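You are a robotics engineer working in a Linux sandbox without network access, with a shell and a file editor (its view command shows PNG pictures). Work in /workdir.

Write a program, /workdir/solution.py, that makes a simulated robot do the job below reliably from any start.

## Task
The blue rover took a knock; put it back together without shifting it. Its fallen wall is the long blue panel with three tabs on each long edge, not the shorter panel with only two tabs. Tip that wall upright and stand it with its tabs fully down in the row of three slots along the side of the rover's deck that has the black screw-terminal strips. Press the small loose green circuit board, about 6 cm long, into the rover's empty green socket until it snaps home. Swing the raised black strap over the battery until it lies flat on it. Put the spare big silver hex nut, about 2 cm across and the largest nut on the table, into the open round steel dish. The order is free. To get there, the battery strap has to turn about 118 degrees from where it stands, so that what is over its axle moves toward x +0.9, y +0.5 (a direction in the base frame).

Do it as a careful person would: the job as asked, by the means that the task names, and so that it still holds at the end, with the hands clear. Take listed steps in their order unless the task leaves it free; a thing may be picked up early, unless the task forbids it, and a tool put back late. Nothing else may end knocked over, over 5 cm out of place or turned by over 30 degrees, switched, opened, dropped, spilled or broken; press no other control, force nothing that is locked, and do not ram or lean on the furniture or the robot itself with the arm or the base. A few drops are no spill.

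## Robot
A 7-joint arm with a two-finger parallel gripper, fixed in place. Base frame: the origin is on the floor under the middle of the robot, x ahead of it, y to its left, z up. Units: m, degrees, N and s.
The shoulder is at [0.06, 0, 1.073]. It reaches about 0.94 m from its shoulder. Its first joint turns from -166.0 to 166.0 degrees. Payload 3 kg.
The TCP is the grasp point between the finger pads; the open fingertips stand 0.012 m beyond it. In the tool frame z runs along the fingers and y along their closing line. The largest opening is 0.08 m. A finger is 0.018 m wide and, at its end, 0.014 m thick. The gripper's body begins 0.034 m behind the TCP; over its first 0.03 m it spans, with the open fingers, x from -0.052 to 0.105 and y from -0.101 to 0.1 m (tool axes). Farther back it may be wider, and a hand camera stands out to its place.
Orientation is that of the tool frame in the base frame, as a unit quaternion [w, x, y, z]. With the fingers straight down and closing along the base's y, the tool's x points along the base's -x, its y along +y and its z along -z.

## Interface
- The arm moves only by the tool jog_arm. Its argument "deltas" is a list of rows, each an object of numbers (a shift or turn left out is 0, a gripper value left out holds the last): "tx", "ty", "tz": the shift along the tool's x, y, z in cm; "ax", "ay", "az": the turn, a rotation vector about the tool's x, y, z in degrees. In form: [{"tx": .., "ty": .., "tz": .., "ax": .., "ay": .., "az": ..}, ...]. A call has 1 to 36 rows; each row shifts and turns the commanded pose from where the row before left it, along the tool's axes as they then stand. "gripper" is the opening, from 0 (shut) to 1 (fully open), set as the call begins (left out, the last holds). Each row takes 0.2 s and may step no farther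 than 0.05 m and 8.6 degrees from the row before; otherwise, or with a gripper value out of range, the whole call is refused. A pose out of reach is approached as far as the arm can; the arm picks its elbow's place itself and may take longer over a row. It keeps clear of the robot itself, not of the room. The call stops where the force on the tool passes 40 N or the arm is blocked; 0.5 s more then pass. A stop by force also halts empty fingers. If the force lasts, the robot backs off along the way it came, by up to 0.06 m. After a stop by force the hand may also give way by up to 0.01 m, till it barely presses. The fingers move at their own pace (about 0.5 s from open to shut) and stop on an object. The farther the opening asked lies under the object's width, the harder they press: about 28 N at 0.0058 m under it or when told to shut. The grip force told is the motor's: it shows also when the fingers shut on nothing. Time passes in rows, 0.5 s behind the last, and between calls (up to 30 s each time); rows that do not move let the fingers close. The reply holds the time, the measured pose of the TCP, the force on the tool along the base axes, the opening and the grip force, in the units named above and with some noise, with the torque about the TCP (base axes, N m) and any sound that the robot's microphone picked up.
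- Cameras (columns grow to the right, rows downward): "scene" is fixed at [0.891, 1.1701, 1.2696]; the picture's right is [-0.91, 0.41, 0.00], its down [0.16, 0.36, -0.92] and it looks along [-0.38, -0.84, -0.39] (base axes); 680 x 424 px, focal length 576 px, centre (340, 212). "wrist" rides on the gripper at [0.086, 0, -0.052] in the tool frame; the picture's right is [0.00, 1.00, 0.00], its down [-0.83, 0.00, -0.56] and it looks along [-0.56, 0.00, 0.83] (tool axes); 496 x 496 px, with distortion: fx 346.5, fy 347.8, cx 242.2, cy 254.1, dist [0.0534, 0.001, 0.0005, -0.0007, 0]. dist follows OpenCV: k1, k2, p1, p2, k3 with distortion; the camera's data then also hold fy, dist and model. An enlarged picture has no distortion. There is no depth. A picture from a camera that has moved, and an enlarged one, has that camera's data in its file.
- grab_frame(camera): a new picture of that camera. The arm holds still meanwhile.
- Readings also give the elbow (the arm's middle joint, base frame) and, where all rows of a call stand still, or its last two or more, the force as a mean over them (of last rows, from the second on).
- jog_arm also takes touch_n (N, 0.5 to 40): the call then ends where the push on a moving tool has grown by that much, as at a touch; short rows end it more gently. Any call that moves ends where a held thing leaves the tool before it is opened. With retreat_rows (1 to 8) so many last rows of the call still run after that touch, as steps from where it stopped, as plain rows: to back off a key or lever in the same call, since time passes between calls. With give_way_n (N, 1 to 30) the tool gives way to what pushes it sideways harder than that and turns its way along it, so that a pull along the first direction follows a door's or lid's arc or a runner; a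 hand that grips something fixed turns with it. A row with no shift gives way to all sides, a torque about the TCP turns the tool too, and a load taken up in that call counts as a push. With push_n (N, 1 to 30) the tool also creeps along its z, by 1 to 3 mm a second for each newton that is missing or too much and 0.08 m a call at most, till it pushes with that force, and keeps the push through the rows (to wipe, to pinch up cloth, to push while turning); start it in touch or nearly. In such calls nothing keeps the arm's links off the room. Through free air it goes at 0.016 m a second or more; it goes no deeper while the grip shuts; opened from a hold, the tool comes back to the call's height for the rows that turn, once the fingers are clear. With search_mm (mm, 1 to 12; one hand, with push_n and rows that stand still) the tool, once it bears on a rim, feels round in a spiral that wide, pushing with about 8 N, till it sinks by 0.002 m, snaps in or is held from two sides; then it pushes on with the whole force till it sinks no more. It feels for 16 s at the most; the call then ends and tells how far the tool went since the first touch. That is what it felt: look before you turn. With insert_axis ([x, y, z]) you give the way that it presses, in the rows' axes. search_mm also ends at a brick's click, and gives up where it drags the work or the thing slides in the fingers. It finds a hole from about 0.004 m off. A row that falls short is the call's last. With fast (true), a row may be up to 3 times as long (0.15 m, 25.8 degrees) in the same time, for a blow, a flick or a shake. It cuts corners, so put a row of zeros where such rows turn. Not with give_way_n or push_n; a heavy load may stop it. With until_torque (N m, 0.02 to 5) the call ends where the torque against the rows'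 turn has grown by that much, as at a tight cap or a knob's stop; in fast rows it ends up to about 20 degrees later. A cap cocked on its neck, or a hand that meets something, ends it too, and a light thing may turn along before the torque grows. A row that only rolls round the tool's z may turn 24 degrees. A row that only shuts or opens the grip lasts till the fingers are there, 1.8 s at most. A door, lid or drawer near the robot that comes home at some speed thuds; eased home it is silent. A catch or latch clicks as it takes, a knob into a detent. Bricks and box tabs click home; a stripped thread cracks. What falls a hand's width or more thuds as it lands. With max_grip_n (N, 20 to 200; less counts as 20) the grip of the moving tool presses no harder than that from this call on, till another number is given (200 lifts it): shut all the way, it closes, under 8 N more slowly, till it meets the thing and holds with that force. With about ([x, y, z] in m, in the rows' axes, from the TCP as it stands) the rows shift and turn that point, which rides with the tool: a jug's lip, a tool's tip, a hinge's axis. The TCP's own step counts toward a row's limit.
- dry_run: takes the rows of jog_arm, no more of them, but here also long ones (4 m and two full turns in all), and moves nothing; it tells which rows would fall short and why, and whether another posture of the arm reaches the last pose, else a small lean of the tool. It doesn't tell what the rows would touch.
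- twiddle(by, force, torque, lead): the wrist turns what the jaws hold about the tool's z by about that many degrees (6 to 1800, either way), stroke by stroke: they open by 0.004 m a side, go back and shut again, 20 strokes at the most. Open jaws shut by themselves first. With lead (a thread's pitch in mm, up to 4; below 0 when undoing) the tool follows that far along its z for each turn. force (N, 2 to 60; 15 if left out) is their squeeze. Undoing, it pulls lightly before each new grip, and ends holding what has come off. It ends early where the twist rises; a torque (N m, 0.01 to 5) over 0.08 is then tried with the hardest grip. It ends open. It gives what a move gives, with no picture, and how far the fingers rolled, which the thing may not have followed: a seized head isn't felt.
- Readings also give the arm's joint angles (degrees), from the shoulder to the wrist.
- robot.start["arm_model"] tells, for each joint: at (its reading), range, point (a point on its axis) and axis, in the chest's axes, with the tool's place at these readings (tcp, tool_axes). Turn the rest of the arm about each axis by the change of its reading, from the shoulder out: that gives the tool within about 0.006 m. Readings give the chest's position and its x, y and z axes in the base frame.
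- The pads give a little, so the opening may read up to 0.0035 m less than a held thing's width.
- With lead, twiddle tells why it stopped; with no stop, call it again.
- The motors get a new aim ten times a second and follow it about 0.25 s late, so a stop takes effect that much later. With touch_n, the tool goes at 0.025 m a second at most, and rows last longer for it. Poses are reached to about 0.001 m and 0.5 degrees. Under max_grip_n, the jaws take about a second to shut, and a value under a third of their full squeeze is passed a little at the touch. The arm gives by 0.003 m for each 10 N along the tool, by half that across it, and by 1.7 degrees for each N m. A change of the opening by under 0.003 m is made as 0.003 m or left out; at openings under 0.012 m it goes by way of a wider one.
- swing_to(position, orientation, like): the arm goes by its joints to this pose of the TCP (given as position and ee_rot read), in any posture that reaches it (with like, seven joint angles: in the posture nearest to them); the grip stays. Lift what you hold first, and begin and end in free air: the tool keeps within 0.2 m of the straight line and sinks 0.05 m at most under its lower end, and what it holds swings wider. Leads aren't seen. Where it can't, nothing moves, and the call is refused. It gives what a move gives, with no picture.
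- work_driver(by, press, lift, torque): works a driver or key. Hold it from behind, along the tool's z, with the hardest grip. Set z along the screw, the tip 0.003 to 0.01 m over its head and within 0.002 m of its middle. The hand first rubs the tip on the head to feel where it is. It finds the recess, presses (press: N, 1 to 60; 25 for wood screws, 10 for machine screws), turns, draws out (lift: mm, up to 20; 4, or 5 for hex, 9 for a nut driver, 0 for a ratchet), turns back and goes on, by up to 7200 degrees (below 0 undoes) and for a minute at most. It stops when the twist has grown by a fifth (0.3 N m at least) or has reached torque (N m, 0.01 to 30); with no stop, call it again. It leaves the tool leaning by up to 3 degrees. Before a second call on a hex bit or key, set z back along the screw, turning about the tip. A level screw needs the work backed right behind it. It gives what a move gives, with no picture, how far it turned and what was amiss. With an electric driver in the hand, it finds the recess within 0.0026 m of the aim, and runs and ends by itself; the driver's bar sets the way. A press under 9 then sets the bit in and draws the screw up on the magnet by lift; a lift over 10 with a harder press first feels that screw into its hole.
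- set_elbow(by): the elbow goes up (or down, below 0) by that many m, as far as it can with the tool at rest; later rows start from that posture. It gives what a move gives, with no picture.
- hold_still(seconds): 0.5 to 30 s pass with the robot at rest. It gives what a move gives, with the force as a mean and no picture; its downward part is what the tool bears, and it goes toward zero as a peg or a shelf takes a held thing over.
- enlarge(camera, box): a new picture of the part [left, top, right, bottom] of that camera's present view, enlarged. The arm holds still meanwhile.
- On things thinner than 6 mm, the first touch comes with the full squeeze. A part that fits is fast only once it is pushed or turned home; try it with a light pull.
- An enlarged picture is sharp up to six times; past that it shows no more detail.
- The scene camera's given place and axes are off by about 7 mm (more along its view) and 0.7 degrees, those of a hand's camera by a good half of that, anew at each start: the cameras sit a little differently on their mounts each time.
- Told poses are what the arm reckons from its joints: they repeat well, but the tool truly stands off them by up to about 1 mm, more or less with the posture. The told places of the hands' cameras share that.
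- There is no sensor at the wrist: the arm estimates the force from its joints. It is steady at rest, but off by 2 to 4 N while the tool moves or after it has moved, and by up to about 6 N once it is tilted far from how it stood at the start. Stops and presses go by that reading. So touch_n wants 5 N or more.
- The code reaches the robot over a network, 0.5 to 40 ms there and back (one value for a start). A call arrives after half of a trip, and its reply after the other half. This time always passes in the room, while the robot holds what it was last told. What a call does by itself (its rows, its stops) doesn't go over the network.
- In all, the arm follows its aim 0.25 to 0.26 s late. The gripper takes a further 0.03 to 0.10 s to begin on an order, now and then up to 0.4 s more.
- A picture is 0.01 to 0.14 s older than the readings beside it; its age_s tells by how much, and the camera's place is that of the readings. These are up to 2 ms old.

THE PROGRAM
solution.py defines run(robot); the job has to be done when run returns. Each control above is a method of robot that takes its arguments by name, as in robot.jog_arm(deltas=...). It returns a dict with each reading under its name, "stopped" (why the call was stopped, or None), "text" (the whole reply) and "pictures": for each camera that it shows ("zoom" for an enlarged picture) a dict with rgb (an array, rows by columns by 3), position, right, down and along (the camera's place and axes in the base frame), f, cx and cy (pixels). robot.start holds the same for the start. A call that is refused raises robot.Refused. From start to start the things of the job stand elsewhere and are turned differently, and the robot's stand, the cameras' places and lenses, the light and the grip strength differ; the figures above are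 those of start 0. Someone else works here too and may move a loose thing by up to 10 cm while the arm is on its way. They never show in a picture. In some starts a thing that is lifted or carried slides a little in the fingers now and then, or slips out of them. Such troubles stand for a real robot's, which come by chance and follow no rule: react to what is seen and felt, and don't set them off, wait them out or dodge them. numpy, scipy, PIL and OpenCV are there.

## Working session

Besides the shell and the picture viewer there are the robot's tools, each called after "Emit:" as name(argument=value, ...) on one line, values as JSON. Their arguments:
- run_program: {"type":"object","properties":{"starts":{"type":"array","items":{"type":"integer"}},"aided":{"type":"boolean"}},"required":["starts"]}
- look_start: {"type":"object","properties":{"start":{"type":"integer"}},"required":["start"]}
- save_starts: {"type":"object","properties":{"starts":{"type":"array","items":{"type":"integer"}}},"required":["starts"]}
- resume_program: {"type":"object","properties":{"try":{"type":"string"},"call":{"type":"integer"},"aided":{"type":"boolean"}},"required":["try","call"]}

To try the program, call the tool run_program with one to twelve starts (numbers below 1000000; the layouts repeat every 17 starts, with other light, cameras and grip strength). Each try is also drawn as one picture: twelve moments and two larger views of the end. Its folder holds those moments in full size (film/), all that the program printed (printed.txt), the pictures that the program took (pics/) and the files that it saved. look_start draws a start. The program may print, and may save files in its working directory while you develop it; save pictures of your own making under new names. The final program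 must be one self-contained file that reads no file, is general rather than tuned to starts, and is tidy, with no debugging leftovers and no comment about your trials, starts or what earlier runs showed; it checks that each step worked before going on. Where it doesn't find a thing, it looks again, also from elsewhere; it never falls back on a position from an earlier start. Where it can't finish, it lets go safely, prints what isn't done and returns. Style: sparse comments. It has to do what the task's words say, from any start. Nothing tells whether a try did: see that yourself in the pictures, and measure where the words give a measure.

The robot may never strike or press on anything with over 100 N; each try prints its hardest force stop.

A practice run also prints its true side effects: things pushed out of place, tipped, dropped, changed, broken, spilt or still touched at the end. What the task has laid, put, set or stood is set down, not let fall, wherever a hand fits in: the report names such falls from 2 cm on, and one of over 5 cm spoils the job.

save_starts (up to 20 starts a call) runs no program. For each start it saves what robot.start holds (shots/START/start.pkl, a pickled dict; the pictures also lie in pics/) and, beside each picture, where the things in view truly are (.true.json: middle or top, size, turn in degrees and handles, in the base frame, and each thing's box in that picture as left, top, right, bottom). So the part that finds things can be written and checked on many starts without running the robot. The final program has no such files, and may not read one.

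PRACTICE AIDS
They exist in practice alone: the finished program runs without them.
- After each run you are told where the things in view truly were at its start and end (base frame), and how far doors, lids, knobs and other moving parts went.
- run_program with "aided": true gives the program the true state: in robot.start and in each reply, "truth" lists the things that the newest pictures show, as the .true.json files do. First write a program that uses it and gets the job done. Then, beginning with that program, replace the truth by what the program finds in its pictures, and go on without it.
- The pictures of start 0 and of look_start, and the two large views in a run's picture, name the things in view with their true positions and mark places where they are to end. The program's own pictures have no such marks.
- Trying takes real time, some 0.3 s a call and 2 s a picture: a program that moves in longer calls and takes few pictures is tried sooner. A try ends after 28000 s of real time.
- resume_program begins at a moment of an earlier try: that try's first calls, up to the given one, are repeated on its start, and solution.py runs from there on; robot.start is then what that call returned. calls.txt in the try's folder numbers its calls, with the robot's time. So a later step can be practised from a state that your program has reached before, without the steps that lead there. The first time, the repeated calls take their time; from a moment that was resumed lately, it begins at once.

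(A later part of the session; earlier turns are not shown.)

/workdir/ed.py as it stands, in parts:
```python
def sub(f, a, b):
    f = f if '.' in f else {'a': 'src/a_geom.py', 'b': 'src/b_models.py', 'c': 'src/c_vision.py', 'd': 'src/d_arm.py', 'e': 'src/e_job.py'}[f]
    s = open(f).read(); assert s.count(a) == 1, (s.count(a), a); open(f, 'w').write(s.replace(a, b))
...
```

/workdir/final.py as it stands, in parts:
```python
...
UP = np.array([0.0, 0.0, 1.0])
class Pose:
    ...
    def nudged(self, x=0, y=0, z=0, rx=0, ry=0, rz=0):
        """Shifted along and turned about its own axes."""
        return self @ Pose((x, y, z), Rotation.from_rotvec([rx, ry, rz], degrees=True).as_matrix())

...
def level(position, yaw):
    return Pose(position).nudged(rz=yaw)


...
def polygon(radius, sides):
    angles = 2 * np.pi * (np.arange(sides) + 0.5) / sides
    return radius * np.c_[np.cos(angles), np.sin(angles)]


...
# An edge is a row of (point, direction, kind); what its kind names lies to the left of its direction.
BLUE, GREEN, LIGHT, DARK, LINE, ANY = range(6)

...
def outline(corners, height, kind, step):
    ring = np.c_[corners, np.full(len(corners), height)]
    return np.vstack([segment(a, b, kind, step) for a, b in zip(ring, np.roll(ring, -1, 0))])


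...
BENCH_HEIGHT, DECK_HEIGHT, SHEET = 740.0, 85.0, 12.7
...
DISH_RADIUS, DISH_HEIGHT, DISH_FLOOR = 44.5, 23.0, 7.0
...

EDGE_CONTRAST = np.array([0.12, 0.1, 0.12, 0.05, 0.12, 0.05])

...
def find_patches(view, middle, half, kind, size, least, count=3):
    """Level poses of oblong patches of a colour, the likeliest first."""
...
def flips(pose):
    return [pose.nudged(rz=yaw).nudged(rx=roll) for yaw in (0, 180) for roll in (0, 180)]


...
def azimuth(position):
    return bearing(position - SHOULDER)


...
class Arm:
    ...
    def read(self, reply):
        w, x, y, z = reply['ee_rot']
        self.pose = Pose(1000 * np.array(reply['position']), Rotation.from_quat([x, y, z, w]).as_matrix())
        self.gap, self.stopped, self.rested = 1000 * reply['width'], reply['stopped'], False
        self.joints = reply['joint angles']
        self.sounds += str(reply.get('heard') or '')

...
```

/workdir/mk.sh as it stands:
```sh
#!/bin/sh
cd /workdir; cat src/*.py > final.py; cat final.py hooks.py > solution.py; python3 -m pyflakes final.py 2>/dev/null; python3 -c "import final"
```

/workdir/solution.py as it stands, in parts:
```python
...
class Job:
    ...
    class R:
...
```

```bash
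cd /workdir && ./mk.sh; awk 'length > 120 {print FILENAME": "FNR": "length": "$0}' src/*.py; python3 - <<'E'
import ast,re
s=open('final.py').read()
t=ast.parse(s)
names=set()
for n in ast.walk(t):
    if isinstance(n,(ast.FunctionDef,ast.ClassDef)): names.add(n.name)
    if isinstance(n,ast.Attribute) and isinstance(n.ctx,ast.Store): names.add(n.attr)
for n in t.body:
    if isinstance(n,ast.Assign):
        for x in ast.walk(n.targets[0]):
            if isinstance(x,ast.Name): names.add(x.id)
print([n for n in sorted(names) if len(re.findall(r'\b'+n+r'\b',s))<2])
E
cat ed.py; ls
```

```text
src/b_models.py: 107: 128: DISH_RINGS = np.vstack([outline(polygon(DISH_RADIUS, 90), DISH_HEIGHT, ANY, 3), outline(polygon(30.5, 30), DISH_FLOOR, ANY, 6)])
src/c_vision.py: 78: 121:         answer = np.dstack([slope, -slope[..., 2], ridge, abs(slope[..., 2])])[rows, :, kind] / EDGE_CONTRAST[kind, None]
src/c_vision.py: 299: 129:     return [flips(patch.nudged(z=SHEET / 2 - 8)) for patch in find_patches(view, middle + UP * 8, half, BLUE, (255, 62), 0.4, 2)]
src/e_job.py: 4: 121: SPIRAL = np.array([(0.14 * angle * np.cos(angle), 0.14 * angle * np.sin(angle)) for angle in 3.5 * np.arange(40) ** 0.5])
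src/e_job.py: 62: 126:         around = [level((*middle[:2], height), azimuth(middle) + angle)((spacing, 0, 0)) for angle in (110, 70, -110, -70, 0)]
src/e_job.py: 139: 121:         shifts = (length * sign * axis for length in range(0, 700, 5) for sign in (1, -1) for axis in self.rover.R.T[:2])
src/e_job.py: 466: 124:                     tip = pose((x, y + np.sign(y) * 9 * abs(tool.R[:, 0] @ across), depth)) + UP * abs(lean * normal[2]) / 7
['DARK', '__add__', '__matmul__', 'run']
def sub(f, a, b):
    f = f if '.' in f else {'a': 'src/a_geom.py', 'b': 'src/b_models.py', 'c': 'src/c_vision.py', 'd': 'src/d_arm.py', 'e': 'src/e_job.py'}[f]
    s = open(f).read(); assert s.count(a) == 1, (s.count(a), a); open(f, 'w').write(s.replace(a, b))
def between(f, a, b, new):
    f = f if '.' in f else {'a': 'src/a_geom.py', 'b': 'src/b_models.py', 'c': 'src/c_vision.py', 'd': 'src/d_arm.py', 'e': 'src/e_job.py'}[f]
    s = open(f).read(); i = s.index(a); j = s.index(b, i) if b else len(s); open(f, 'w').write(s[:i] + new + s[j:])
all.txt
b_dry.py
ba.py
base.py
c0.py
dv.py
e1.py
e2.py
e3.py
e4.py
e5.py
e6.py
e7.py
e8.py
ed.py
ex.py
final.py
h_drop.py
h_wall.py
hooks.py
mk.sh
mont.py
old
pics
runs
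shots
solution.py
src
start0
survey.py
t.py
t1.py
t2.py
t3.py
tw.py
v
vis.py
x1.py
x2.py
xb.py
```

```bash
cd /workdir && cp -r src old/src_v6b && python3 - <<'E'
from ed import *
sub('b', "BLUE, GREEN, LIGHT, DARK, LINE, ANY = range(6)", "BLUE, GREEN, LIGHT, LINE, ANY = range(5)")
sub('c', "EDGE_CONTRAST = np.array([0.12, 0.1, 0.12, 0.05, 0.12, 0.05])", "EDGE_CONTRAST = np.array([0.12, 0.1, 0.12, 0.12, 0.05])")
sub('c', "np.dstack([slope, -slope[..., 2], ridge, abs(slope[..., 2])])", "np.dstack([slope, ridge, abs(slope[..., 2])])")
sub('b', "DISH_RINGS = np.vstack([outline(polygon(DISH_RADIUS, 90), DISH_HEIGHT, ANY, 3), outline(polygon(30.5, 30), DISH_FLOOR, ANY, 6)])",
 "DISH_RINGS = np.vstack([outline(polygon(DISH_RADIUS, 90), DISH_HEIGHT, ANY, 3),\n                        outline(polygon(30.5, 30), DISH_FLOOR, ANY, 6)])")
sub('c', "    return [flips(patch.nudged(z=SHEET / 2 - 8)) for patch in find_patches(view, middle + UP * 8, half, BLUE, (255, 62), 0.4, 2)]",
 "    return [flips(patch.nudged(z=SHEET / 2 - 8))\n            for patch in find_patches(view, middle + UP * 8, half, BLUE, (255, 62), 0.4, 2)]")
sub('e', "SPIRAL = np.array([(0.14 * angle * np.cos(angle), 0.14 * angle * np.sin(angle)) for angle in 3.5 * np.arange(40) ** 0.5])",
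 "SPIRAL = np.array([0.14 * angle * np.array([np.cos(angle), np.sin(angle)]) for angle in 3.5 * np.arange(40) ** 0.5])")
sub('e', "        around = [level((*middle[:2], height), azimuth(middle) + angle)((spacing, 0, 0)) for angle in (110, 70, -110, -70, 0)]",
 "        centre = level((*middle[:2], height), azimuth(middle))\n        around = [centre.nudged(rz=angle)((spacing, 0, 0)) for angle in (110, 70, -110, -70, 0)]")
sub('e', "        shifts = (length * sign * axis for length in range(0, 700, 5) for sign in (1, -1) for axis in self.rover.R.T[:2])",
 "        axes = self.rover.R.T[:2]\n        shifts = (length * sign * axis for length in range(0, 700, 5) for sign in (1, -1) for axis in axes)")
sub('e', "                    tip = pose((x, y + np.sign(y) * 9 * abs(tool.R[:, 0] @ across), depth)) + UP * abs(lean * normal[2]) / 7\n",
 "                    outward = np.sign(y) * 9 * abs(tool.R[:, 0] @ across)\n                    tip = pose((x, y + outward, depth)) + UP * abs(lean * normal[2]) / 7\n")
E
./mk.sh; awk 'length > 120 {print FILENAME": "FNR": "length}' final.py; grep -n "DARK" *.py | head; grep -n -i -E "trial|start [0-9]|debug|truth|open\(|print\(" final.py; cp final.py solution.py; wc solution.py
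```

```text
999:            self.board_print = Print(board.view, board.pose, 1.2, (25, 9.5))
1290:        print('Nothing is done:', amiss)
1301:            print(f'Not done, {name}: {amiss}')
 1301  7362 62021 solution.py
```

Emit:
run_program(starts=[46,47,48,49,50,51,52,53,54,55,56,57])

```text
start 46: the program ran to its end; ended at 372 s after 273 calls; force stops 0; side effects: none; picture: runs/045_start46/film.png
truly, at the start (base frame, m): slotted wall panel middle [0.198, 0.447, 0.746], turned -60.0 degrees; far deck slots top [0.438, 0.211, 0.812], turned 120.0 degrees; rover chassis middle [0.504, 0.358, 0.805], turned 120.0 degrees; battery strap middle [0.54, 0.198, 0.88], turned to 120.0 degrees (shut -3.0, open 170.0); nut middle [0.332, 0.544, 0.744], turned 135.0 degrees; steel parts dish middle [0.332, 0.658, 0.752], turned 135.0 degrees; work lamp switch middle [0.042, 0.515, 0.774], slid to 0.008 (shut 0.0, open 0.008); alcohol pad tin middle [0.113, 0.651, 0.749], turned 135.0 degrees; work lamp cord middle [0.006, 0.63, 0.754]; work lamp plug middle [-0.073, 0.641, 0.782], turned 135.0 degrees; controller module middle [0.375, 0.474, 0.742], turned 135.0 degrees; brass wool middle [0.099, 0.735, 0.76], slid to -0.0 (shut 0.0, open 0.011); brass wool pot middle [0.099, 0.735, 0.752], turned 135.0 degrees; nail brush middle [0.226, 0.735, 0.757], turned -155.0 degrees
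truly, at the end (base frame, m): slotted wall panel middle [0.441, 0.206, 0.849], turned 120.0 degrees; far deck slots top [0.438, 0.211, 0.812], turned 120.0 degrees; rover chassis middle [0.504, 0.358, 0.805], turned 120.0 degrees; battery strap middle [0.58, 0.222, 0.852], turned to -0.4 degrees (shut -3.0, open 170.0); nut middle [0.332, 0.658, 0.751], turned 135.0 degrees; steel parts dish middle [0.332, 0.658, 0.752], turned 135.0 degrees; rover battery middle [0.565, 0.236, 0.839], turned 120.0 degrees; light switch middle [0.514, 0.317, 0.837], slid to 0.0 (shut 0.0, open 0.003); reverse switch middle [0.517, 0.319, 0.837], slid to 0.0 (shut 0.0, open 0.003); controller module middle [0.57, 0.341, 0.849], turned 120.0 degrees; test button middle [0.506, 0.333, 0.835], slid to -0.0 (shut 0.0, open 0.001); motor nut middle [0.524, 0.183, 0.827], turned 120.0 degrees; motor nut middle [0.503, 0.17, 0.827], turned 120.0 degrees; caster nut middle [0.482, 0.326, 0.827], turned 120.0 degrees; motor nut middle [0.54, 0.155, 0.827], turned 120.0 degrees; caster nut middle [0.531, 0.354, 0.827], turned 120.0 degrees
truly, parts that move: battery strap turns from -3 (shut) to 170 (open) degrees: 120 at the start, -0.4 to 120 on the way, -0.4 at the end; work lamp switch slides from 0 (shut) to 8 (open) mm: 8 at the start, 8 to 8 on the way, 8 at the end; brass wool slides from 0 (shut) to 11 (open) mm: -0 at the start, -0 to -0 on the way, -0 at the end; drive wheel turns from 0 (shut) to 360 (open) degrees: 0 at the start, 0 to 0 on the way, 0 at the end; test button slides from 0 (shut) to 1 (open) mm: -0 at the start, -0 to -0 on the way, -0 at the end; reverse switch slides from 0 (shut) to 3 (open) mm: 0 at the start, 0 to 0 on the way, 0 at the end; light switch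 slides from 0 (shut) to 3 (open) mm: 0 at the start, 0 to 0 on the way, 0 at the end; glue gun switch slides from 0 (shut) to 8 (open) mm: 0 at the start, 0 to 0 on the way, 0 at the end

start 47: the program ran to its end; ended at 345 s after 251 calls; force stops 0; side effects: none; picture: runs/045_start47/film.png
truly, at the start (base frame, m): slotted wall panel middle [0.269, 0.518, 0.746], turned -60.0 degrees; far deck slots top [0.508, 0.282, 0.812], turned 120.0 degrees; rover chassis middle [0.574, 0.429, 0.805], turned 120.0 degrees; battery strap middle [0.61, 0.269, 0.88], turned to 120.0 degrees (shut -3.0, open 170.0); nut middle [0.403, 0.615, 0.744], turned 135.0 degrees; steel parts dish middle [0.403, 0.728, 0.752], turned 135.0 degrees; work lamp switch middle [0.113, 0.585, 0.774], slid to 0.008 (shut 0.0, open 0.008); alcohol pad tin middle [0.184, 0.721, 0.749], turned 135.0 degrees; work lamp cord middle [0.077, 0.701, 0.754]
truly, at the end (base frame, m): slotted wall panel middle [0.511, 0.276, 0.849], turned 120.0 degrees; far deck slots top [0.508, 0.282, 0.812], turned 120.0 degrees; rover chassis middle [0.574, 0.429, 0.805], turned 120.0 degrees; battery strap middle [0.651, 0.293, 0.852], turned to -0.4 degrees (shut -3.0, open 170.0); nut middle [0.402, 0.725, 0.751], turned 125.0 degrees; steel parts dish middle [0.403, 0.728, 0.752], turned 135.0 degrees; rover battery middle [0.636, 0.307, 0.839], turned 120.0 degrees; light switch middle [0.585, 0.388, 0.837], slid to 0.0 (shut 0.0, open 0.003); controller module middle [0.64, 0.411, 0.849], turned 120.0 degrees; motor nut middle [0.595, 0.254, 0.827], turned 120.0 degrees; test button middle [0.577, 0.404, 0.835], slid to -0.0 (shut 0.0, open 0.001); motor nut middle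 [0.574, 0.241, 0.827], turned 120.0 degrees; caster nut middle [0.553, 0.397, 0.827], turned 120.0 degrees; motor nut middle [0.611, 0.226, 0.827], turned 120.0 degrees; caster nut middle [0.601, 0.425, 0.827], turned 120.0 degrees; motor nut middle [0.587, 0.214, 0.827], turned 120.0 degrees
truly, parts that move: battery strap turns from -3 (shut) to 170 (open) degrees: 120 at the start, -0.4 to 120 on the way, -0.4 at the end; work lamp switch slides from 0 (shut) to 8 (open) mm: 8 at the start, 8 to 8 on the way, 8 at the end; drive wheel turns from 0 (shut) to 360 (open) degrees: 0 at the start, 0 to 0 on the way, 0 at the end; drive wheel turns from 0 (shut) to 360 (open) degrees: 0 at the start, 0 to 0 on the way, 0 at the end; drive wheel turns from 0 (shut) to 360 (open) degrees: 0 at the start, 0 to 0 on the way, 0 at the end; tape lock slides from 0 (shut) to 6 (open) mm: 0 at the start, 0 to 0 on the way, 0 at the end; test button slides from 0 (shut) to 1 (open) mm: -0 at the start, -0 to -0 on the way, -0 at the end; brass wool slides from 0 (shut) to 11 (open) mm: -0 at the start, -0 to -0 on the way, -0 at the end

start 48: the program ran to its end; ended at 322 s after 242 calls; force stops 0; side effects: none; picture: runs/045_start48/film.png
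truly, at the start (base frame, m): slotted wall panel middle [0.198, 0.518, 0.746], turned -60.0 degrees; far deck slots top [0.438, 0.282, 0.812], turned 120.0 degrees; rover chassis middle [0.504, 0.429, 0.805], turned 120.0 degrees; battery strap middle [0.54, 0.269, 0.88], turned to 120.0 degrees (shut -3.0, open 170.0); nut middle [0.332, 0.615, 0.744], turned 135.0 degrees; steel parts dish middle [0.332, 0.728, 0.752], turned 135.0 degrees; work lamp switch middle [0.042, 0.585, 0.774], slid to 0.008 (shut 0.0, open 0.008)
truly, at the end (base frame, m): slotted wall panel middle [0.441, 0.276, 0.849], turned 120.0 degrees; far deck slots top [0.438, 0.282, 0.812], turned 120.0 degrees; rover chassis middle [0.504, 0.429, 0.805], turned 120.0 degrees; battery strap middle [0.58, 0.293, 0.852], turned to -0.4 degrees (shut -3.0, open 170.0); nut middle [0.331, 0.728, 0.751], turned 135.0 degrees; steel parts dish middle [0.331, 0.729, 0.752], turned 135.0 degrees; rover battery middle [0.565, 0.307, 0.839], turned 120.0 degrees; light switch middle [0.514, 0.388, 0.837], slid to 0.0 (shut 0.0, open 0.003); reverse switch middle [0.517, 0.39, 0.837], slid to 0.0 (shut 0.0, open 0.003); controller module middle [0.57, 0.411, 0.849], turned 120.0 degrees; test button middle [0.506, 0.404, 0.835], slid to -0.0 (shut 0.0, open 0.001); motor nut middle [0.524, 0.254, 0.827], turned 120.0 degrees; caster nut middle [0.482, 0.397, 0.827], turned 120.0 degrees; motor nut middle [0.503, 0.241, 0.827], turned 120.0 degrees; motor nut middle [0.54, 0.226, 0.827], turned 120.0 degrees; caster nut middle [0.531, 0.425, 0.827], turned 120.0 degrees
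truly, parts that move: battery strap turns from -3 (shut) to 170 (open) degrees: 120 at the start, -0.4 to 120 on the way, -0.4 at the end; work lamp switch slides from 0 (shut) to 8 (open) mm: 8 at the start, 8 to 8 on the way, 8 at the end; drive wheel turns from 0 (shut) to 360 (open) degrees: 0 at the start, 0 to 0 on the way, 0 at the end; drive wheel turns from 0 (shut) to 360 (open) degrees: 0 at the start, 0 to 0 on the way, 0 at the end; drive wheel turns from 0 (shut) to 360 (open) degrees: 0 at the start, 0 to 0 on the way, 0 at the end; test button slides from 0 (shut) to 1 (open) mm: -0 at the start, -0 to -0 on the way, -0 at the end; brass wool slides from 0 (shut) to 11 (open) mm: -0 at the start, -0 to -0 on the way, -0 at the end; glue gun switch slides from 0 (shut) to 8 (open) mm: 0 at the start, 0 to 0 on the way, 0 at the end

start 49: the program ran to its end; ended at 367 s after 265 calls; force stops 0; side effects: none; picture: runs/045_start49/film.png
truly, at the start (base frame, m): slotted wall panel middle [0.269, 0.518, 0.746], turned -60.0 degrees; far deck slots top [0.508, 0.282, 0.812], turned 120.0 degrees; rover chassis middle [0.574, 0.429, 0.805], turned 120.0 degrees; battery strap middle [0.61, 0.269, 0.88], turned to 120.0 degrees (shut -3.0, open 170.0); nut middle [0.403, 0.615, 0.744], turned 135.0 degrees; steel parts dish middle [0.403, 0.728, 0.752], turned 135.0 degrees; motor nut middle [0.587, 0.214, 0.827], turned 120.0 degrees; motor nut middle [0.573, 0.241, 0.827], turned 120.0 degrees; motor nut middle [0.611, 0.226, 0.827], turned 120.0 degrees; motor nut middle [0.595, 0.254, 0.827], turned 120.0 degrees; rover battery middle [0.636, 0.307, 0.839], turned 120.0 degrees; drive wheel middle [0.555, 0.212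, 0.778], turned to 0.0 degrees (shut 0.0, open 360.0); balance wire middle [0.693, 0.156, 0.798]; balance wire middle [0.696, 0.157, 0.799]; balance wire middle [0.698, 0.158, 0.798]; balance wire middle [0.701, 0.16, 0.798]
truly, at the end (base frame, m): slotted wall panel middle [0.512, 0.276, 0.849], turned 120.0 degrees; far deck slots top [0.508, 0.282, 0.812], turned 120.0 degrees; rover chassis middle [0.575, 0.429, 0.805], turned 120.0 degrees; battery strap middle [0.651, 0.293, 0.852], turned to -0.4 degrees (shut -3.0, open 170.0); nut middle [0.4, 0.73, 0.751], turned 123.0 degrees; steel parts dish middle [0.401, 0.73, 0.752], turned 136.0 degrees; rover battery middle [0.636, 0.307, 0.839], turned 120.0 degrees; light switch middle [0.585, 0.388, 0.837], slid to 0.0 (shut 0.0, open 0.003); reverse switch middle [0.588, 0.39, 0.837], slid to 0.0 (shut 0.0, open 0.003); controller module middle [0.64, 0.411, 0.849], turned 120.0 degrees; test button middle [0.577, 0.404, 0.835], slid to -0.0 (shut 0.0, open 0.001); motor nut middle [0.595, 0.254, 0.827], turned 120.0 degrees; motor nut middle [0.573, 0.241, 0.827], turned 120.0 degrees; caster nut middle [0.553, 0.397, 0.827], turned 120.0 degrees; motor nut middle [0.611, 0.226, 0.827], turned 120.0 degrees; caster nut middle [0.601, 0.425, 0.827], turned 120.0 degrees
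truly, parts that move: battery strap turns from -3 (shut) to 170 (open) degrees: 120 at the start, -0.4 to 120 on the way, -0.4 at the end; drive wheel turns from 0 (shut) to 360 (open) degrees: 0 at the start, 0 to 0 on the way, 0 at the end; test button slides from 0 (shut) to 1 (open) mm: -0 at the start, -0 to -0 on the way, -0 at the end; brass wool slides from 0 (shut) to 11 (open) mm: -0 at the start, -0 to -0 on the way, -0 at the end; work lamp switch slides from 0 (shut) to 8 (open) mm: 8 at the start, 8 to 8 on the way, 8 at the end; glue gun trigger slides from 0 (shut) to 8 (open) mm: -0 at the start, -0 to -0 on the way, -0 at the end; reverse switch slides from 0 (shut) to 3 (open) mm: 0 at the start, 0 to 0 on the way, 0 at the end; light switch slides from 0 (shut) to 3 (open) mm: 0 at the start, 0 to 0 on the way, 0 at the end

start 50: the program ran to its end; ended at 321 s after 237 calls; force stops 0; side effects: none; picture: runs/045_start50/film.png
truly, at the start (base frame, m): slotted wall panel middle [0.198, 0.518, 0.746], turned -60.0 degrees; far deck slots top [0.438, 0.282, 0.812], turned 120.0 degrees; rover chassis middle [0.504, 0.429, 0.805], turned 120.0 degrees; battery strap middle [0.54, 0.269, 0.88], turned to 120.0 degrees (shut -3.0, open 170.0); nut middle [0.332, 0.615, 0.744], turned 135.0 degrees; steel parts dish middle [0.332, 0.728, 0.752], turned 135.0 degrees; work lamp switch middle [0.042, 0.585, 0.774], slid to 0.008 (shut 0.0, open 0.008); motor nut middle [0.503, 0.241, 0.827], turned 120.0 degrees; controller module middle [0.375, 0.544, 0.742], turned 135.0 degrees; motor nut middle [0.524, 0.254, 0.827], turned 120.0 degrees; motor nut middle [0.517, 0.214, 0.827], turned 120.0 degrees; rover battery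 middle [0.565, 0.307, 0.839], turned 120.0 degrees
truly, at the end (base frame, m): slotted wall panel middle [0.44, 0.276, 0.849], turned 120.0 degrees; far deck slots top [0.438, 0.282, 0.812], turned 120.0 degrees; rover chassis middle [0.504, 0.429, 0.805], turned 120.0 degrees; battery strap middle [0.58, 0.293, 0.852], turned to -0.4 degrees (shut -3.0, open 170.0); nut middle [0.334, 0.727, 0.751], turned 135.0 degrees; steel parts dish middle [0.335, 0.728, 0.752], turned 135.0 degrees; rover battery middle [0.565, 0.307, 0.839], turned 120.0 degrees; reverse switch middle [0.517, 0.39, 0.837], slid to 0.0 (shut 0.0, open 0.003); controller module middle [0.57, 0.411, 0.849], turned 120.0 degrees; test button middle [0.506, 0.404, 0.835], slid to -0.0 (shut 0.0, open 0.001); motor nut middle [0.524, 0.254, 0.827], turned 120.0 degrees; motor nut middle [0.503, 0.241, 0.827], turned 120.0 degrees; caster nut middle [0.482, 0.397, 0.827], turned 120.0 degrees; motor nut middle [0.54, 0.226, 0.827], turned 120.0 degrees; caster nut middle [0.531, 0.425, 0.827], turned 120.0 degrees; motor nut middle [0.517, 0.214, 0.827], turned 120.0 degrees
truly, parts that move: battery strap turns from -3 (shut) to 170 (open) degrees: 120 at the start, -0.4 to 120 on the way, -0.4 at the end; work lamp switch slides from 0 (shut) to 8 (open) mm: 8 at the start, 8 to 8 on the way, 8 at the end; drive wheel turns from 0 (shut) to 360 (open) degrees: 0 at the start, 0 to 0 on the way, 0 at the end; test button slides from 0 (shut) to 1 (open) mm: -0 at the start, -0 to -0 on the way, -0 at the end; brass wool slides from 0 (shut) to 11 (open) mm: -0 at the start, -0 to -0 on the way, -0 at the end; glue gun switch slides from 0 (shut) to 8 (open) mm: 0 at the start, 0 to 0 on the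 way, 0 at the end; glue gun trigger slides from 0 (shut) to 8 (open) mm: -0 at the start, -0 to -0 on the way, -0 at the end; reverse switch slides from 0 (shut) to 3 (open) mm: 0 at the start, 0 to 0 on the way, 0 at the end

start 51: the program ran to its end; ended at 382 s after 250 calls; force stops 0; side effects: none; picture: runs/045_start51/film.png
truly, at the start (base frame, m): slotted wall panel middle [0.269, 0.518, 0.746], turned -60.0 degrees; rover chassis middle [0.574, 0.429, 0.805], turned 120.0 degrees; battery strap middle [0.61, 0.269, 0.88], turned to 120.0 degrees (shut -3.0, open 170.0); nut middle [0.403, 0.615, 0.744], turned 135.0 degrees; steel parts dish middle [0.322, 0.7, 0.752], turned -138.0 degrees; motor nut middle [0.587, 0.214, 0.827], turned 120.0 degrees; motor nut middle [0.611, 0.226, 0.827], turned 120.0 degrees; balance wire middle [0.693, 0.156, 0.798]; balance wire middle [0.696, 0.157, 0.799]; balance wire middle [0.698, 0.158, 0.798]; balance board middle [0.661, 0.032, 0.744], turned 135.0 degrees; balance wire middle [0.701, 0.16, 0.798]; start button middle [0.774, 0.013, 0.788], slid to -0.0 (shut 0.0, open 0.002); balance board lead middle [0.695, 0.003, 0.746]; battery power lead middle [0.737, 0.16, 0.799]; charger mode switch middle [0.804, -0.016, 0.789], slid to 0.0 (shut 0.0, open 0.01)
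truly, at the end (base frame, m): slotted wall panel middle [0.511, 0.277, 0.849], turned 120.0 degrees; far deck slots top [0.508, 0.282, 0.812], turned 120.0 degrees; rover chassis middle [0.574, 0.429, 0.805], turned 120.0 degrees; battery strap middle [0.651, 0.293, 0.852], turned to -0.4 degrees (shut -3.0, open 170.0); nut middle [0.321, 0.699, 0.751], turned 135.0 degrees; steel parts dish middle [0.321, 0.701, 0.752], turned -138.0 degrees; rover battery middle [0.636, 0.307, 0.839], turned 120.0 degrees; reverse switch middle [0.588, 0.39, 0.837], slid to 0.0 (shut 0.0, open 0.003); controller module middle [0.64, 0.411, 0.849], turned 120.0 degrees; test button middle [0.577, 0.404, 0.835], slid to -0.0 (shut 0.0, open 0.001); motor nut middle [0.595, 0.254, 0.827], turned 120.0 degrees; caster nut middle [0.553, 0.397, 0.827], turned 120.0 degrees; motor nut middle [0.573, 0.241, 0.827], turned 120.0 degrees; caster nut middle [0.601, 0.425, 0.827], turned 120.0 degrees; motor nut middle [0.611, 0.226, 0.827], turned 120.0 degrees; motor nut middle [0.587, 0.214, 0.827], turned 120.0 degrees
truly, parts that move: battery strap turns from -3 (shut) to 170 (open) degrees: 120 at the start, -0.4 to 120 on the way, -0.4 at the end; start button slides from 0 (shut) to 2 (open) mm: -0 at the start, -0 to -0 on the way, -0 at the end; charger mode switch slides from 0 (shut) to 10 (open) mm: 0 at the start, 0 to 0 on the way, 0 at the end; drive wheel turns from 0 (shut) to 360 (open) degrees: 0 at the start, 0 to 0 on the way, 0 at the end; test button slides from 0 (shut) to 1 (open) mm: -0 at the start, -0 to -0 on the way, -0 at the end; brass wool slides from 0 (shut) to 11 (open) mm: -0 at the start, -0 to -0 on the way, -0 at the end; work lamp switch slides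 from 0 (shut) to 8 (open) mm: 8 at the start, 8 to 8 on the way, 8 at the end; reverse switch slides from 0 (shut) to 3 (open) mm: 0 at the start, 0 to 0 on the way, 0 at the end

start 52: the program ran to its end; ended at 331 s after 240 calls; force stops 0; side effects: none; picture: runs/045_start52/film.png
truly, at the start (base frame, m): slotted wall panel middle [0.269, 0.518, 0.746], turned -60.0 degrees; far deck slots top [0.508, 0.282, 0.812], turned 120.0 degrees; rover chassis middle [0.574, 0.429, 0.805], turned 120.0 degrees; battery strap middle [0.61, 0.269, 0.88], turned to 120.0 degrees (shut -3.0, open 170.0); nut middle [0.403, 0.615, 0.744], turned 135.0 degrees; steel parts dish middle [0.332, 0.709, 0.752], turned 137.0 degrees; motor nut middle [0.587, 0.214, 0.827], turned 120.0 degrees; motor nut middle [0.573, 0.241, 0.827], turned 120.0 degrees; motor nut middle [0.595, 0.254, 0.827], turned 120.0 degrees; drive wheel middle [0.555, 0.212, 0.778], turned to 0.0 degrees (shut 0.0, open 360.0); rover battery middle [0.636, 0.307, 0.839], turned 120.0 degrees; balance wire middle [0.693, 0.156, 0.798]; balance wire middle [0.696, 0.157, 0.799]; balance wire middle [0.698, 0.158, 0.798]; balance wire middle [0.701, 0.16, 0.798]
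truly, at the end (base frame, m): slotted wall panel middle [0.512, 0.275, 0.849], turned 120.0 degrees; far deck slots top [0.508, 0.282, 0.812], turned 120.0 degrees; rover chassis middle [0.574, 0.429, 0.805], turned 120.0 degrees; battery strap middle [0.651, 0.293, 0.852], turned to -0.4 degrees (shut -3.0, open 170.0); nut middle [0.332, 0.709, 0.751], turned 135.0 degrees; steel parts dish middle [0.332, 0.709, 0.752], turned 137.0 degrees; rover battery middle [0.636, 0.307, 0.839], turned 120.0 degrees; reverse switch middle [0.588, 0.39, 0.837], slid to 0.0 (shut 0.0, open 0.003); controller module middle [0.64, 0.411, 0.849], turned 120.0 degrees; test button middle [0.577, 0.404, 0.835], slid to -0.0 (shut 0.0, open 0.001); motor nut middle [0.595, 0.254, 0.827], turned 120.0 degrees; caster nut middle [0.553, 0.397, 0.827], turned 120.0 degrees; motor nut middle [0.573, 0.241, 0.827], turned 120.0 degrees; motor nut middle [0.611, 0.226, 0.827], turned 120.0 degrees; caster nut middle [0.601, 0.425, 0.827], turned 120.0 degrees; motor nut middle [0.587, 0.214, 0.827], turned 120.0 degrees
truly, parts that move: battery strap turns from -3 (shut) to 170 (open) degrees: 120 at the start, -0.4 to 120 on the way, -0.4 at the end; drive wheel turns from 0 (shut) to 360 (open) degrees: 0 at the start, 0 to 0 on the way, 0 at the end; test button slides from 0 (shut) to 1 (open) mm: -0 at the start, -0 to -0 on the way, -0 at the end; brass wool slides from 0 (shut) to 11 (open) mm: -0 at the start, -0 to -0 on the way, -0 at the end; work lamp switch slides from 0 (shut) to 8 (open) mm: 8 at the start, 8 to 8 on the way, 8 at the end; reverse switch slides from 0 (shut) to 3 (open) mm: 0 at the start, 0 to 0 on the way, 0 at the end; light switch slides from 0 (shut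) to 3 (open) mm: 0 at the start, 0 to 0 on the way, 0 at the end; glue gun trigger slides from 0 (shut) to 8 (open) mm: -0 at the start, -0 to -0 on the way, -0 at the end

start 53: the program ran to its end; ended at 412 s after 302 calls; force stops 0; side effects: none; picture: runs/045_start53/film.png
truly, at the start (base frame, m): slotted wall panel middle [0.198, 0.518, 0.746], turned -60.0 degrees; far deck slots top [0.438, 0.282, 0.812], turned 120.0 degrees; rover chassis middle [0.504, 0.429, 0.805], turned 120.0 degrees; battery strap middle [0.54, 0.269, 0.88], turned to 120.0 degrees (shut -3.0, open 170.0); nut middle [0.332, 0.615, 0.744], turned 135.0 degrees; steel parts dish middle [0.283, 0.72, 0.752], turned -36.0 degrees; controller module middle [0.375, 0.544, 0.742], turned 135.0 degrees; rover battery middle [0.565, 0.307, 0.839], turned 120.0 degrees; motor nut middle [0.503, 0.241, 0.827], turned 120.0 degrees; motor nut middle [0.524, 0.254, 0.827], turned 120.0 degrees; timber stand middle [0.559, 0.321, 0.776], turned 120.0 degrees; motor nut middle [0.517, 0.214, 0.827], turned 120.0 degrees; motor nut middle [0.54, 0.226, 0.827], turned 120.0 degrees; drive wheel middle [0.484, 0.212, 0.778], turned to 0.0 degrees (shut 0.0, open 360.0); motor nut middle [0.637, 0.316, 0.827], turned 120.0 degrees; motor nut middle [0.661, 0.329, 0.827], turned 120.0 degrees
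truly, at the end (base frame, m): slotted wall panel middle [0.44, 0.277, 0.849], turned 120.0 degrees; far deck slots top [0.437, 0.282, 0.812], turned 120.0 degrees; rover chassis middle [0.504, 0.429, 0.805], turned 120.0 degrees; battery strap middle [0.58, 0.293, 0.852], turned to -0.4 degrees (shut -3.0, open 170.0); nut middle [0.283, 0.719, 0.751], turned 135.0 degrees; steel parts dish middle [0.283, 0.72, 0.752], turned -36.0 degrees; rover battery middle [0.565, 0.307, 0.839], turned 120.0 degrees; light switch middle [0.514, 0.388, 0.837], slid to 0.0 (shut 0.0, open 0.003); controller module middle [0.57, 0.412, 0.849], turned 121.0 degrees; motor nut middle [0.524, 0.254, 0.827], turned 120.0 degrees; test button middle [0.506, 0.404, 0.835], slid to -0.0 (shut 0.0, open 0.001); motor nut middle [0.502, 0.241, 0.827], turned 120.0 degrees; caster nut middle [0.482, 0.397, 0.827], turned 120.0 degrees; motor nut middle [0.539, 0.226, 0.827], turned 120.0 degrees; motor nut middle [0.516, 0.214, 0.827], turned 120.0 degrees; caster nut middle [0.531, 0.425, 0.827], turned 120.0 degrees
truly, parts that move: battery strap turns from -3 (shut) to 170 (open) degrees: 120 at the start, -0.4 to 120 on the way, -0.4 at the end; drive wheel turns from 0 (shut) to 360 (open) degrees: 0 at the start, 0 to 0 on the way, 0 at the end; test button slides from 0 (shut) to 1 (open) mm: -0 at the start, -0 to -0 on the way, -0 at the end; work lamp switch slides from 0 (shut) to 8 (open) mm: 8 at the start, 8 to 8 on the way, 8 at the end; brass wool slides from 0 (shut) to 11 (open) mm: -0 at the start, -0 to -0 on the way, -0 at the end; reverse switch slides from 0 (shut) to 3 (open) mm: 0 at the start, 0 to 0 on the way, 0 at the end; light switch slides from 0 (shut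) to 3 (open) mm: 0 at the start, 0 to 0 on the way, 0 at the end; glue gun trigger slides from 0 (shut) to 8 (open) mm: -0 at the start, -0 to -0 on the way, -0 at the end

start 54: the program ran to its end; ended at 353 s after 249 calls; force stops 0; side effects: none; picture: runs/045_start54/film.png
truly, at the start (base frame, m): slotted wall panel middle [0.269, 0.447, 0.746], turned -60.0 degrees; far deck slots top [0.508, 0.211, 0.812], turned 120.0 degrees; rover chassis middle [0.574, 0.358, 0.805], turned 120.0 degrees; battery strap middle [0.61, 0.198, 0.88], turned to 120.0 degrees (shut -3.0, open 170.0); nut middle [0.403, 0.544, 0.744], turned 135.0 degrees; steel parts dish middle [0.359, 0.651, 0.752], turned -41.0 degrees; motor nut middle [0.587, 0.143, 0.827], turned 120.0 degrees; motor nut middle [0.573, 0.17, 0.827], turned 120.0 degrees; motor nut middle [0.611, 0.155, 0.827], turned 120.0 degrees; motor nut middle [0.595, 0.183, 0.827], turned 120.0 degrees; drive wheel middle [0.555, 0.142, 0.778], turned to 0.0 degrees (shut 0.0, open 360.0); rover battery middle [0.636, 0.236, 0.839], turned 120.0 degrees; balance wire middle [0.693, 0.085, 0.798]; balance wire middle [0.696, 0.086, 0.799]; balance wire middle [0.698, 0.088, 0.798]; balance wire middle [0.701, 0.089, 0.798]
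truly, at the end (base frame, m): slotted wall panel middle [0.512, 0.205, 0.849], turned 120.0 degrees; far deck slots top [0.508, 0.211, 0.812], turned 120.0 degrees; rover chassis middle [0.575, 0.358, 0.805], turned 120.0 degrees; battery strap middle [0.651, 0.222, 0.852], turned to -0.4 degrees (shut -3.0, open 170.0); nut middle [0.359, 0.65, 0.751], turned 141.0 degrees; steel parts dish middle [0.359, 0.651, 0.752], turned -41.0 degrees; rover battery middle [0.636, 0.236, 0.839], turned 120.0 degrees; light switch middle [0.585, 0.317, 0.837], slid to 0.0 (shut 0.0, open 0.003); reverse switch middle [0.588, 0.319, 0.837], slid to 0.0 (shut 0.0, open 0.003); controller module middle [0.64, 0.341, 0.849], turned 120.0 degrees; test button middle [0.577, 0.333, 0.835], slid to -0.0 (shut 0.0, open 0.001); motor nut middle [0.595, 0.183, 0.827], turned 120.0 degrees; motor nut middle [0.573, 0.17, 0.827], turned 120.0 degrees; caster nut middle [0.553, 0.326, 0.827], turned 120.0 degrees; motor nut middle [0.611, 0.155, 0.827], turned 120.0 degrees; caster nut middle [0.601, 0.354, 0.827], turned 120.0 degrees
truly, parts that move: battery strap turns from -3 (shut) to 170 (open) degrees: 120 at the start, -0.4 to 120 on the way, -0.4 at the end; drive wheel turns from 0 (shut) to 360 (open) degrees: 0 at the start, 0 to 0 on the way, 0 at the end; test button slides from 0 (shut) to 1 (open) mm: -0 at the start, -0 to -0 on the way, -0 at the end; brass wool slides from 0 (shut) to 11 (open) mm: -0 at the start, -0 to -0 on the way, -0 at the end; work lamp switch slides from 0 (shut) to 8 (open) mm: 8 at the start, 8 to 8 on the way, 8 at the end; glue gun switch slides from 0 (shut) to 8 (open) mm: 0 at the start, 0 to 0 on the way, 0 at the end; glue gun trigger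 slides from 0 (shut) to 8 (open) mm: -0 at the start, -0 to -0 on the way, -0 at the end; reverse switch slides from 0 (shut) to 3 (open) mm: 0 at the start, 0 to 0 on the way, 0 at the end

start 55: the program ran to its end; ended at 336 s after 238 calls; force stops 0; side effects: none; picture: runs/045_start55/film.png
truly, at the start (base frame, m): slotted wall panel middle [0.269, 0.447, 0.746], turned -60.0 degrees; far deck slots top [0.508, 0.211, 0.812], turned 120.0 degrees; rover chassis middle [0.574, 0.358, 0.805], turned 120.0 degrees; battery strap middle [0.61, 0.198, 0.88], turned to 120.0 degrees (shut -3.0, open 170.0); nut middle [0.403, 0.544, 0.744], turned 135.0 degrees; steel parts dish middle [0.324, 0.622, 0.752], turned 137.0 degrees; motor nut middle [0.573, 0.17, 0.827], turned 120.0 degrees; motor nut middle [0.595, 0.183, 0.827], turned 120.0 degrees; motor nut middle [0.587, 0.143, 0.827], turned 120.0 degrees; rover battery middle [0.636, 0.236, 0.839], turned 120.0 degrees; motor nut middle [0.611, 0.155, 0.827], turned 120.0 degrees; drive wheel middle [0.555, 0.142, 0.778], turned to 0.0 degrees (shut 0.0, open 360.0); timber stand middle [0.63, 0.251, 0.776], turned 120.0 degrees; motor nut middle [0.708, 0.245, 0.827], turned 120.0 degrees; motor nut middle [0.724, 0.218, 0.827], turned 120.0 degrees; motor nut middle [0.732, 0.258, 0.827], turned 120.0 degrees
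truly, at the end (base frame, m): slotted wall panel middle [0.511, 0.206, 0.849], turned 120.0 degrees; far deck slots top [0.508, 0.211, 0.812], turned 120.0 degrees; rover chassis middle [0.574, 0.358, 0.805], turned 120.0 degrees; battery strap middle [0.651, 0.222, 0.852], turned to -0.4 degrees (shut -3.0, open 170.0); nut middle [0.323, 0.62, 0.751], turned 135.0 degrees; steel parts dish middle [0.324, 0.622, 0.752], turned 137.0 degrees; rover battery middle [0.636, 0.236, 0.839], turned 120.0 degrees; light switch middle [0.585, 0.317, 0.837], slid to 0.0 (shut 0.0, open 0.003); reverse switch middle [0.588, 0.319, 0.837], slid to 0.0 (shut 0.0, open 0.003); controller module middle [0.64, 0.341, 0.849], turned 120.0 degrees; test button middle [0.577, 0.333, 0.835], slid to -0.0 (shut 0.0, open 0.001); motor nut middle [0.595, 0.183, 0.827], turned 120.0 degrees; caster nut middle [0.553, 0.326, 0.827], turned 120.0 degrees; motor nut middle [0.573, 0.17, 0.827], turned 120.0 degrees; caster nut middle [0.601, 0.354, 0.827], turned 120.0 degrees; motor nut middle [0.611, 0.155, 0.827], turned 120.0 degrees
truly, parts that move: battery strap turns from -3 (shut) to 170 (open) degrees: 120 at the start, -0.4 to 120 on the way, -0.4 at the end; drive wheel turns from 0 (shut) to 360 (open) degrees: 0 at the start, 0 to 0 on the way, 0 at the end; test button slides from 0 (shut) to 1 (open) mm: -0 at the start, -0 to -0 on the way, -0 at the end; brass wool slides from 0 (shut) to 11 (open) mm: -0 at the start, -0 to -0 on the way, -0 at the end; work lamp switch slides from 0 (shut) to 8 (open) mm: 8 at the start, 8 to 8 on the way, 8 at the end; glue gun switch slides from 0 (shut) to 8 (open) mm: 0 at the start, 0 to 0 on the way, 0 at the end; glue gun trigger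 slides from 0 (shut) to 8 (open) mm: -0 at the start, -0 to -0 on the way, -0 at the end; reverse switch slides from 0 (shut) to 3 (open) mm: 0 at the start, 0 to 0 on the way, 0 at the end

start 56: the program ran to its end; ended at 320 s after 218 calls; force stops 0; side effects: none; picture: runs/045_start56/film.png
truly, at the start (base frame, m): slotted wall panel middle [0.234, 0.482, 0.746], turned -60.0 degrees; far deck slots top [0.473, 0.246, 0.812], turned 120.0 degrees; rover chassis middle [0.539, 0.393, 0.805], turned 120.0 degrees; battery strap middle [0.575, 0.234, 0.88], turned to 120.0 degrees (shut -3.0, open 170.0); nut middle [0.368, 0.58, 0.744], turned 135.0 degrees; steel parts dish middle [0.32, 0.685, 0.752], turned 142.0 degrees; controller module middle [0.41, 0.509, 0.742], turned 135.0 degrees; alcohol pad tin middle [0.148, 0.686, 0.749], turned 135.0 degrees; work lamp cord middle [0.041, 0.665, 0.754]; nail brush middle [0.262, 0.771, 0.757], turned -155.0 degrees; wire offcut middle [0.344, 0.751, 0.741], turned -116.0 degrees; brass wool middle [0.134, 0.771, 0.76], slid to -0.0 (shut 0.0, open 0.011); work lamp plug middle [-0.037, 0.677, 0.782], turned 135.0 degrees
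truly, at the end (base frame, m): slotted wall panel middle [0.476, 0.241, 0.849], turned 120.0 degrees; far deck slots top [0.473, 0.246, 0.812], turned 120.0 degrees; rover chassis middle [0.539, 0.394, 0.805], turned 120.0 degrees; battery strap middle [0.616, 0.257, 0.852], turned to -0.4 degrees (shut -3.0, open 170.0); nut middle [0.322, 0.687, 0.751], turned 136.0 degrees; steel parts dish middle [0.323, 0.685, 0.752], turned 143.0 degrees; rover battery middle [0.6, 0.271, 0.839], turned 120.0 degrees; light switch middle [0.55, 0.353, 0.837], slid to 0.0 (shut 0.0, open 0.003); reverse switch middle [0.552, 0.354, 0.837], slid to 0.0 (shut 0.0, open 0.003); controller module middle [0.605, 0.376, 0.849], turned 120.0 degrees; test button middle [0.541, 0.369, 0.835], slid to -0.0 (shut 0.0, open 0.001); motor nut middle [0.559, 0.219, 0.827], turned 120.0 degrees; caster nut middle [0.518, 0.361, 0.827], turned 120.0 degrees; motor nut middle [0.538, 0.205, 0.827], turned 120.0 degrees; caster nut middle [0.566, 0.389, 0.827], turned 120.0 degrees; motor nut middle [0.575, 0.19, 0.827], turned 120.0 degrees
truly, parts that move: battery strap turns from -3 (shut) to 170 (open) degrees: 120 at the start, -0.4 to 120 on the way, -0.4 at the end; brass wool slides from 0 (shut) to 11 (open) mm: -0 at the start, -0 to -0 on the way, -0 at the end; drive wheel turns from 0 (shut) to 360 (open) degrees: 0 at the start, 0 to 0 on the way, 0 at the end; test button slides from 0 (shut) to 1 (open) mm: -0 at the start, -0 to -0 on the way, -0 at the end; work lamp switch slides from 0 (shut) to 8 (open) mm: 8 at the start, 8 to 8 on the way, 8 at the end; reverse switch slides from 0 (shut) to 3 (open) mm: 0 at the start, 0 to 0 on the way, 0 at the end; light switch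 slides from 0 (shut) to 3 (open) mm: 0 at the start, 0 to 0 on the way, 0 at the end; glue gun switch slides from 0 (shut) to 8 (open) mm: 0 at the start, 0 to 0 on the way, 0 at the end

start 57: the program ran to its end; ended at 552 s after 395 calls; force stops 0; side effects: none; picture: runs/045_start57/film.png
truly, at the start (base frame, m): slotted wall panel middle [0.269, 0.447, 0.746], turned -60.0 degrees; far deck slots top [0.508, 0.211, 0.812], turned 120.0 degrees; rover chassis middle [0.574, 0.358, 0.805], turned 120.0 degrees; battery strap middle [0.61, 0.198, 0.88], turned to 120.0 degrees (shut -3.0, open 170.0); nut middle [0.403, 0.544, 0.744], turned 135.0 degrees; steel parts dish middle [0.34, 0.633, 0.752], turned 50.0 degrees; motor nut middle [0.573, 0.17, 0.827], turned 120.0 degrees; motor nut middle [0.595, 0.183, 0.827], turned 120.0 degrees; rover battery middle [0.636, 0.236, 0.839], turned 120.0 degrees; motor nut middle [0.587, 0.143, 0.827], turned 120.0 degrees; motor nut middle [0.611, 0.155, 0.827], turned 120.0 degrees; controller module middle [0.446, 0.474, 0.742], turned 135.0 degrees; drive wheel middle [0.555, 0.142, 0.778], turned to 0.0 degrees (shut 0.0, open 360.0); timber stand middle [0.63, 0.251, 0.776], turned 120.0 degrees
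truly, at the end (base frame, m): slotted wall panel middle [0.511, 0.204, 0.849], turned 120.0 degrees; far deck slots top [0.508, 0.21, 0.812], turned 120.0 degrees; rover chassis middle [0.573, 0.357, 0.805], turned 120.0 degrees; battery strap middle [0.651, 0.222, 0.852], turned to -0.4 degrees (shut -3.0, open 170.0); nut middle [0.339, 0.634, 0.751], turned 135.0 degrees; steel parts dish middle [0.34, 0.633, 0.752], turned 50.0 degrees; rover battery middle [0.635, 0.236, 0.839], turned 120.0 degrees; light switch middle [0.584, 0.317, 0.837], slid to 0.0 (shut 0.0, open 0.003); reverse switch middle [0.587, 0.318, 0.837], slid to 0.0 (shut 0.0, open 0.003); controller module middle [0.639, 0.34, 0.849], turned 120.0 degrees; motor nut middle [0.594, 0.183, 0.827], turned 120.0 degrees; test button middle [0.576, 0.333, 0.835], slid to -0.0 (shut 0.0, open 0.001); motor nut middle [0.573, 0.169, 0.827], turned 120.0 degrees; caster nut middle [0.552, 0.325, 0.827], turned 120.0 degrees; motor nut middle [0.61, 0.154, 0.827], turned 120.0 degrees; caster nut middle [0.6, 0.353, 0.827], turned 120.0 degrees
truly, parts that move: battery strap turns from -3 (shut) to 170 (open) degrees: 120 at the start, -0.4 to 120 on the way, -0.4 at the end; drive wheel turns from 0 (shut) to 360 (open) degrees: 0 at the start, 0 to 0 on the way, 0 at the end; test button slides from 0 (shut) to 1 (open) mm: -0 at the start, -0 to -0 on the way, -0 at the end; brass wool slides from 0 (shut) to 11 (open) mm: -0 at the start, -0 to -0 on the way, -0 at the end; work lamp switch slides from 0 (shut) to 8 (open) mm: 8 at the start, 8 to 8 on the way, 8 at the end; reverse switch slides from 0 (shut) to 3 (open) mm: 0 at the start, 0 to 0 on the way, 0 at the end; light switch slides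 from 0 (shut) to 3 (open) mm: 0 at the start, 0 to 0 on the way, 0 at the end; glue gun trigger slides from 0 (shut) to 8 (open) mm: -0 at the start, -0 to -0 on the way, -0 at the end
```

```bash
cd /workdir && for s in $(seq 46 57); do echo "== $s: printed: $(wc -c < runs/045_start$s/printed.txt) bytes"; done; head -c 1500 runs/045_start57/calls.txt; echo; ls runs/045_start57 runs/045_start57/pics | head -30; cat runs/045_start57/printed.txt
```

```text
== 46: printed: 0 bytes
== 47: printed: 0 bytes
== 48: printed: 0 bytes
== 49: printed: 0 bytes
== 50: printed: 0 bytes
== 51: printed: 0 bytes
== 52: printed: 0 bytes
== 53: printed: 0 bytes
== 54: printed: 0 bytes
== 55: printed: 0 bytes
== 56: printed: 0 bytes
== 57: printed: 0 bytes
1 0.0 s grab_frame
2 2.0 s jog_arm
3 2.0 s dry_run
4 5.7 s jog_arm
5 6.8 s hold_still
6 6.8 s grab_frame
7 7.0 s dry_run
8 9.8 s jog_arm
9 10.8 s hold_still
10 10.8 s grab_frame
11 10.9 s dry_run
12 14.2 s jog_arm
13 15.2 s hold_still
14 15.2 s grab_frame
15 15.2 s dry_run
16 19.7 s jog_arm
17 20.8 s hold_still
18 20.8 s grab_frame
19 20.8 s dry_run
20 24.1 s jog_arm
21 25.1 s hold_still
22 25.1 s grab_frame
23 25.1 s dry_run
24 27.8 s jog_arm
25 28.8 s hold_still
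26 28.8 s grab_frame
27 29.2 s dry_run
28 36.0 s jog_arm
29 38.7 s jog_arm
30 43.2 s jog_arm
31 45.8 s jog_arm
32 47.3 s jog_arm
33 48.8 s jog_arm
34 48.8 s dry_run
35 52.8 s jog_arm
36 53.8 s hold_still
37 53.8 s grab_frame
38 53.8 s dry_run
39 59.5 s jog_arm
40 60.5 s hold_still
41 60.5 s grab_frame
42 60.6 s enlarge
43 60.6 s enlarge
44 60.9 s dry_run
45 68.6 s jog_arm
46 71.5 s jog_arm
47 72.5 s hold_still
48 72.5 s grab_frame
49 72.7 s enlarge
50 72.8 s dry_run
51 78.5 s jog_arm
52 79.5 s hold_still
53 79.5 s enlarge
54 86.7 s jog_arm
55 87.6 s jog_arm
56 87.6 s dry_run
57 90.5 s jog_arm
58 91.5 s hold_still
59 91.5 s enlarge
60 97.2 s jog_arm
61 98.3 s jog_arm
62 99.6 s jog_arm
63 99.6 s dry_run
64 104.9 s jog_arm
65 105.9 s hold_still
66 106.0 s grab_frame
67 106.0 s enlarge
68 106.1 s enlarge
69 106.1 s dry_run
70 109.2 s jog_arm
71 110.3 s hold_still
72 110.3 s grab_frame
73 110.3 s enlarge
74 110.4 s dry_run
75 113.6 s jog_arm
76 114.6 s hold_still
77 114.7 s grab_frame
78 115.1 s enlarge
79 115.2 s dry_ru
runs/045_start57:
calls.txt
film
film.png
pics
printed.txt
solution.py

runs/045_start57/pics:
000_scene.json
000_scene.png
000_wrist.json
000_wrist.png
001_scene.json
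001_scene.png
007_wrist.json
007_wrist.png
012_wrist.json
012_wrist.png
016_wrist.json
016_wrist.png
021_wrist.json
021_wrist.png
026_wrist.json
026_wrist.png
030_wrist.json
030_wrist.png
044_wrist.json
044_wrist.png
049_wrist.json
```

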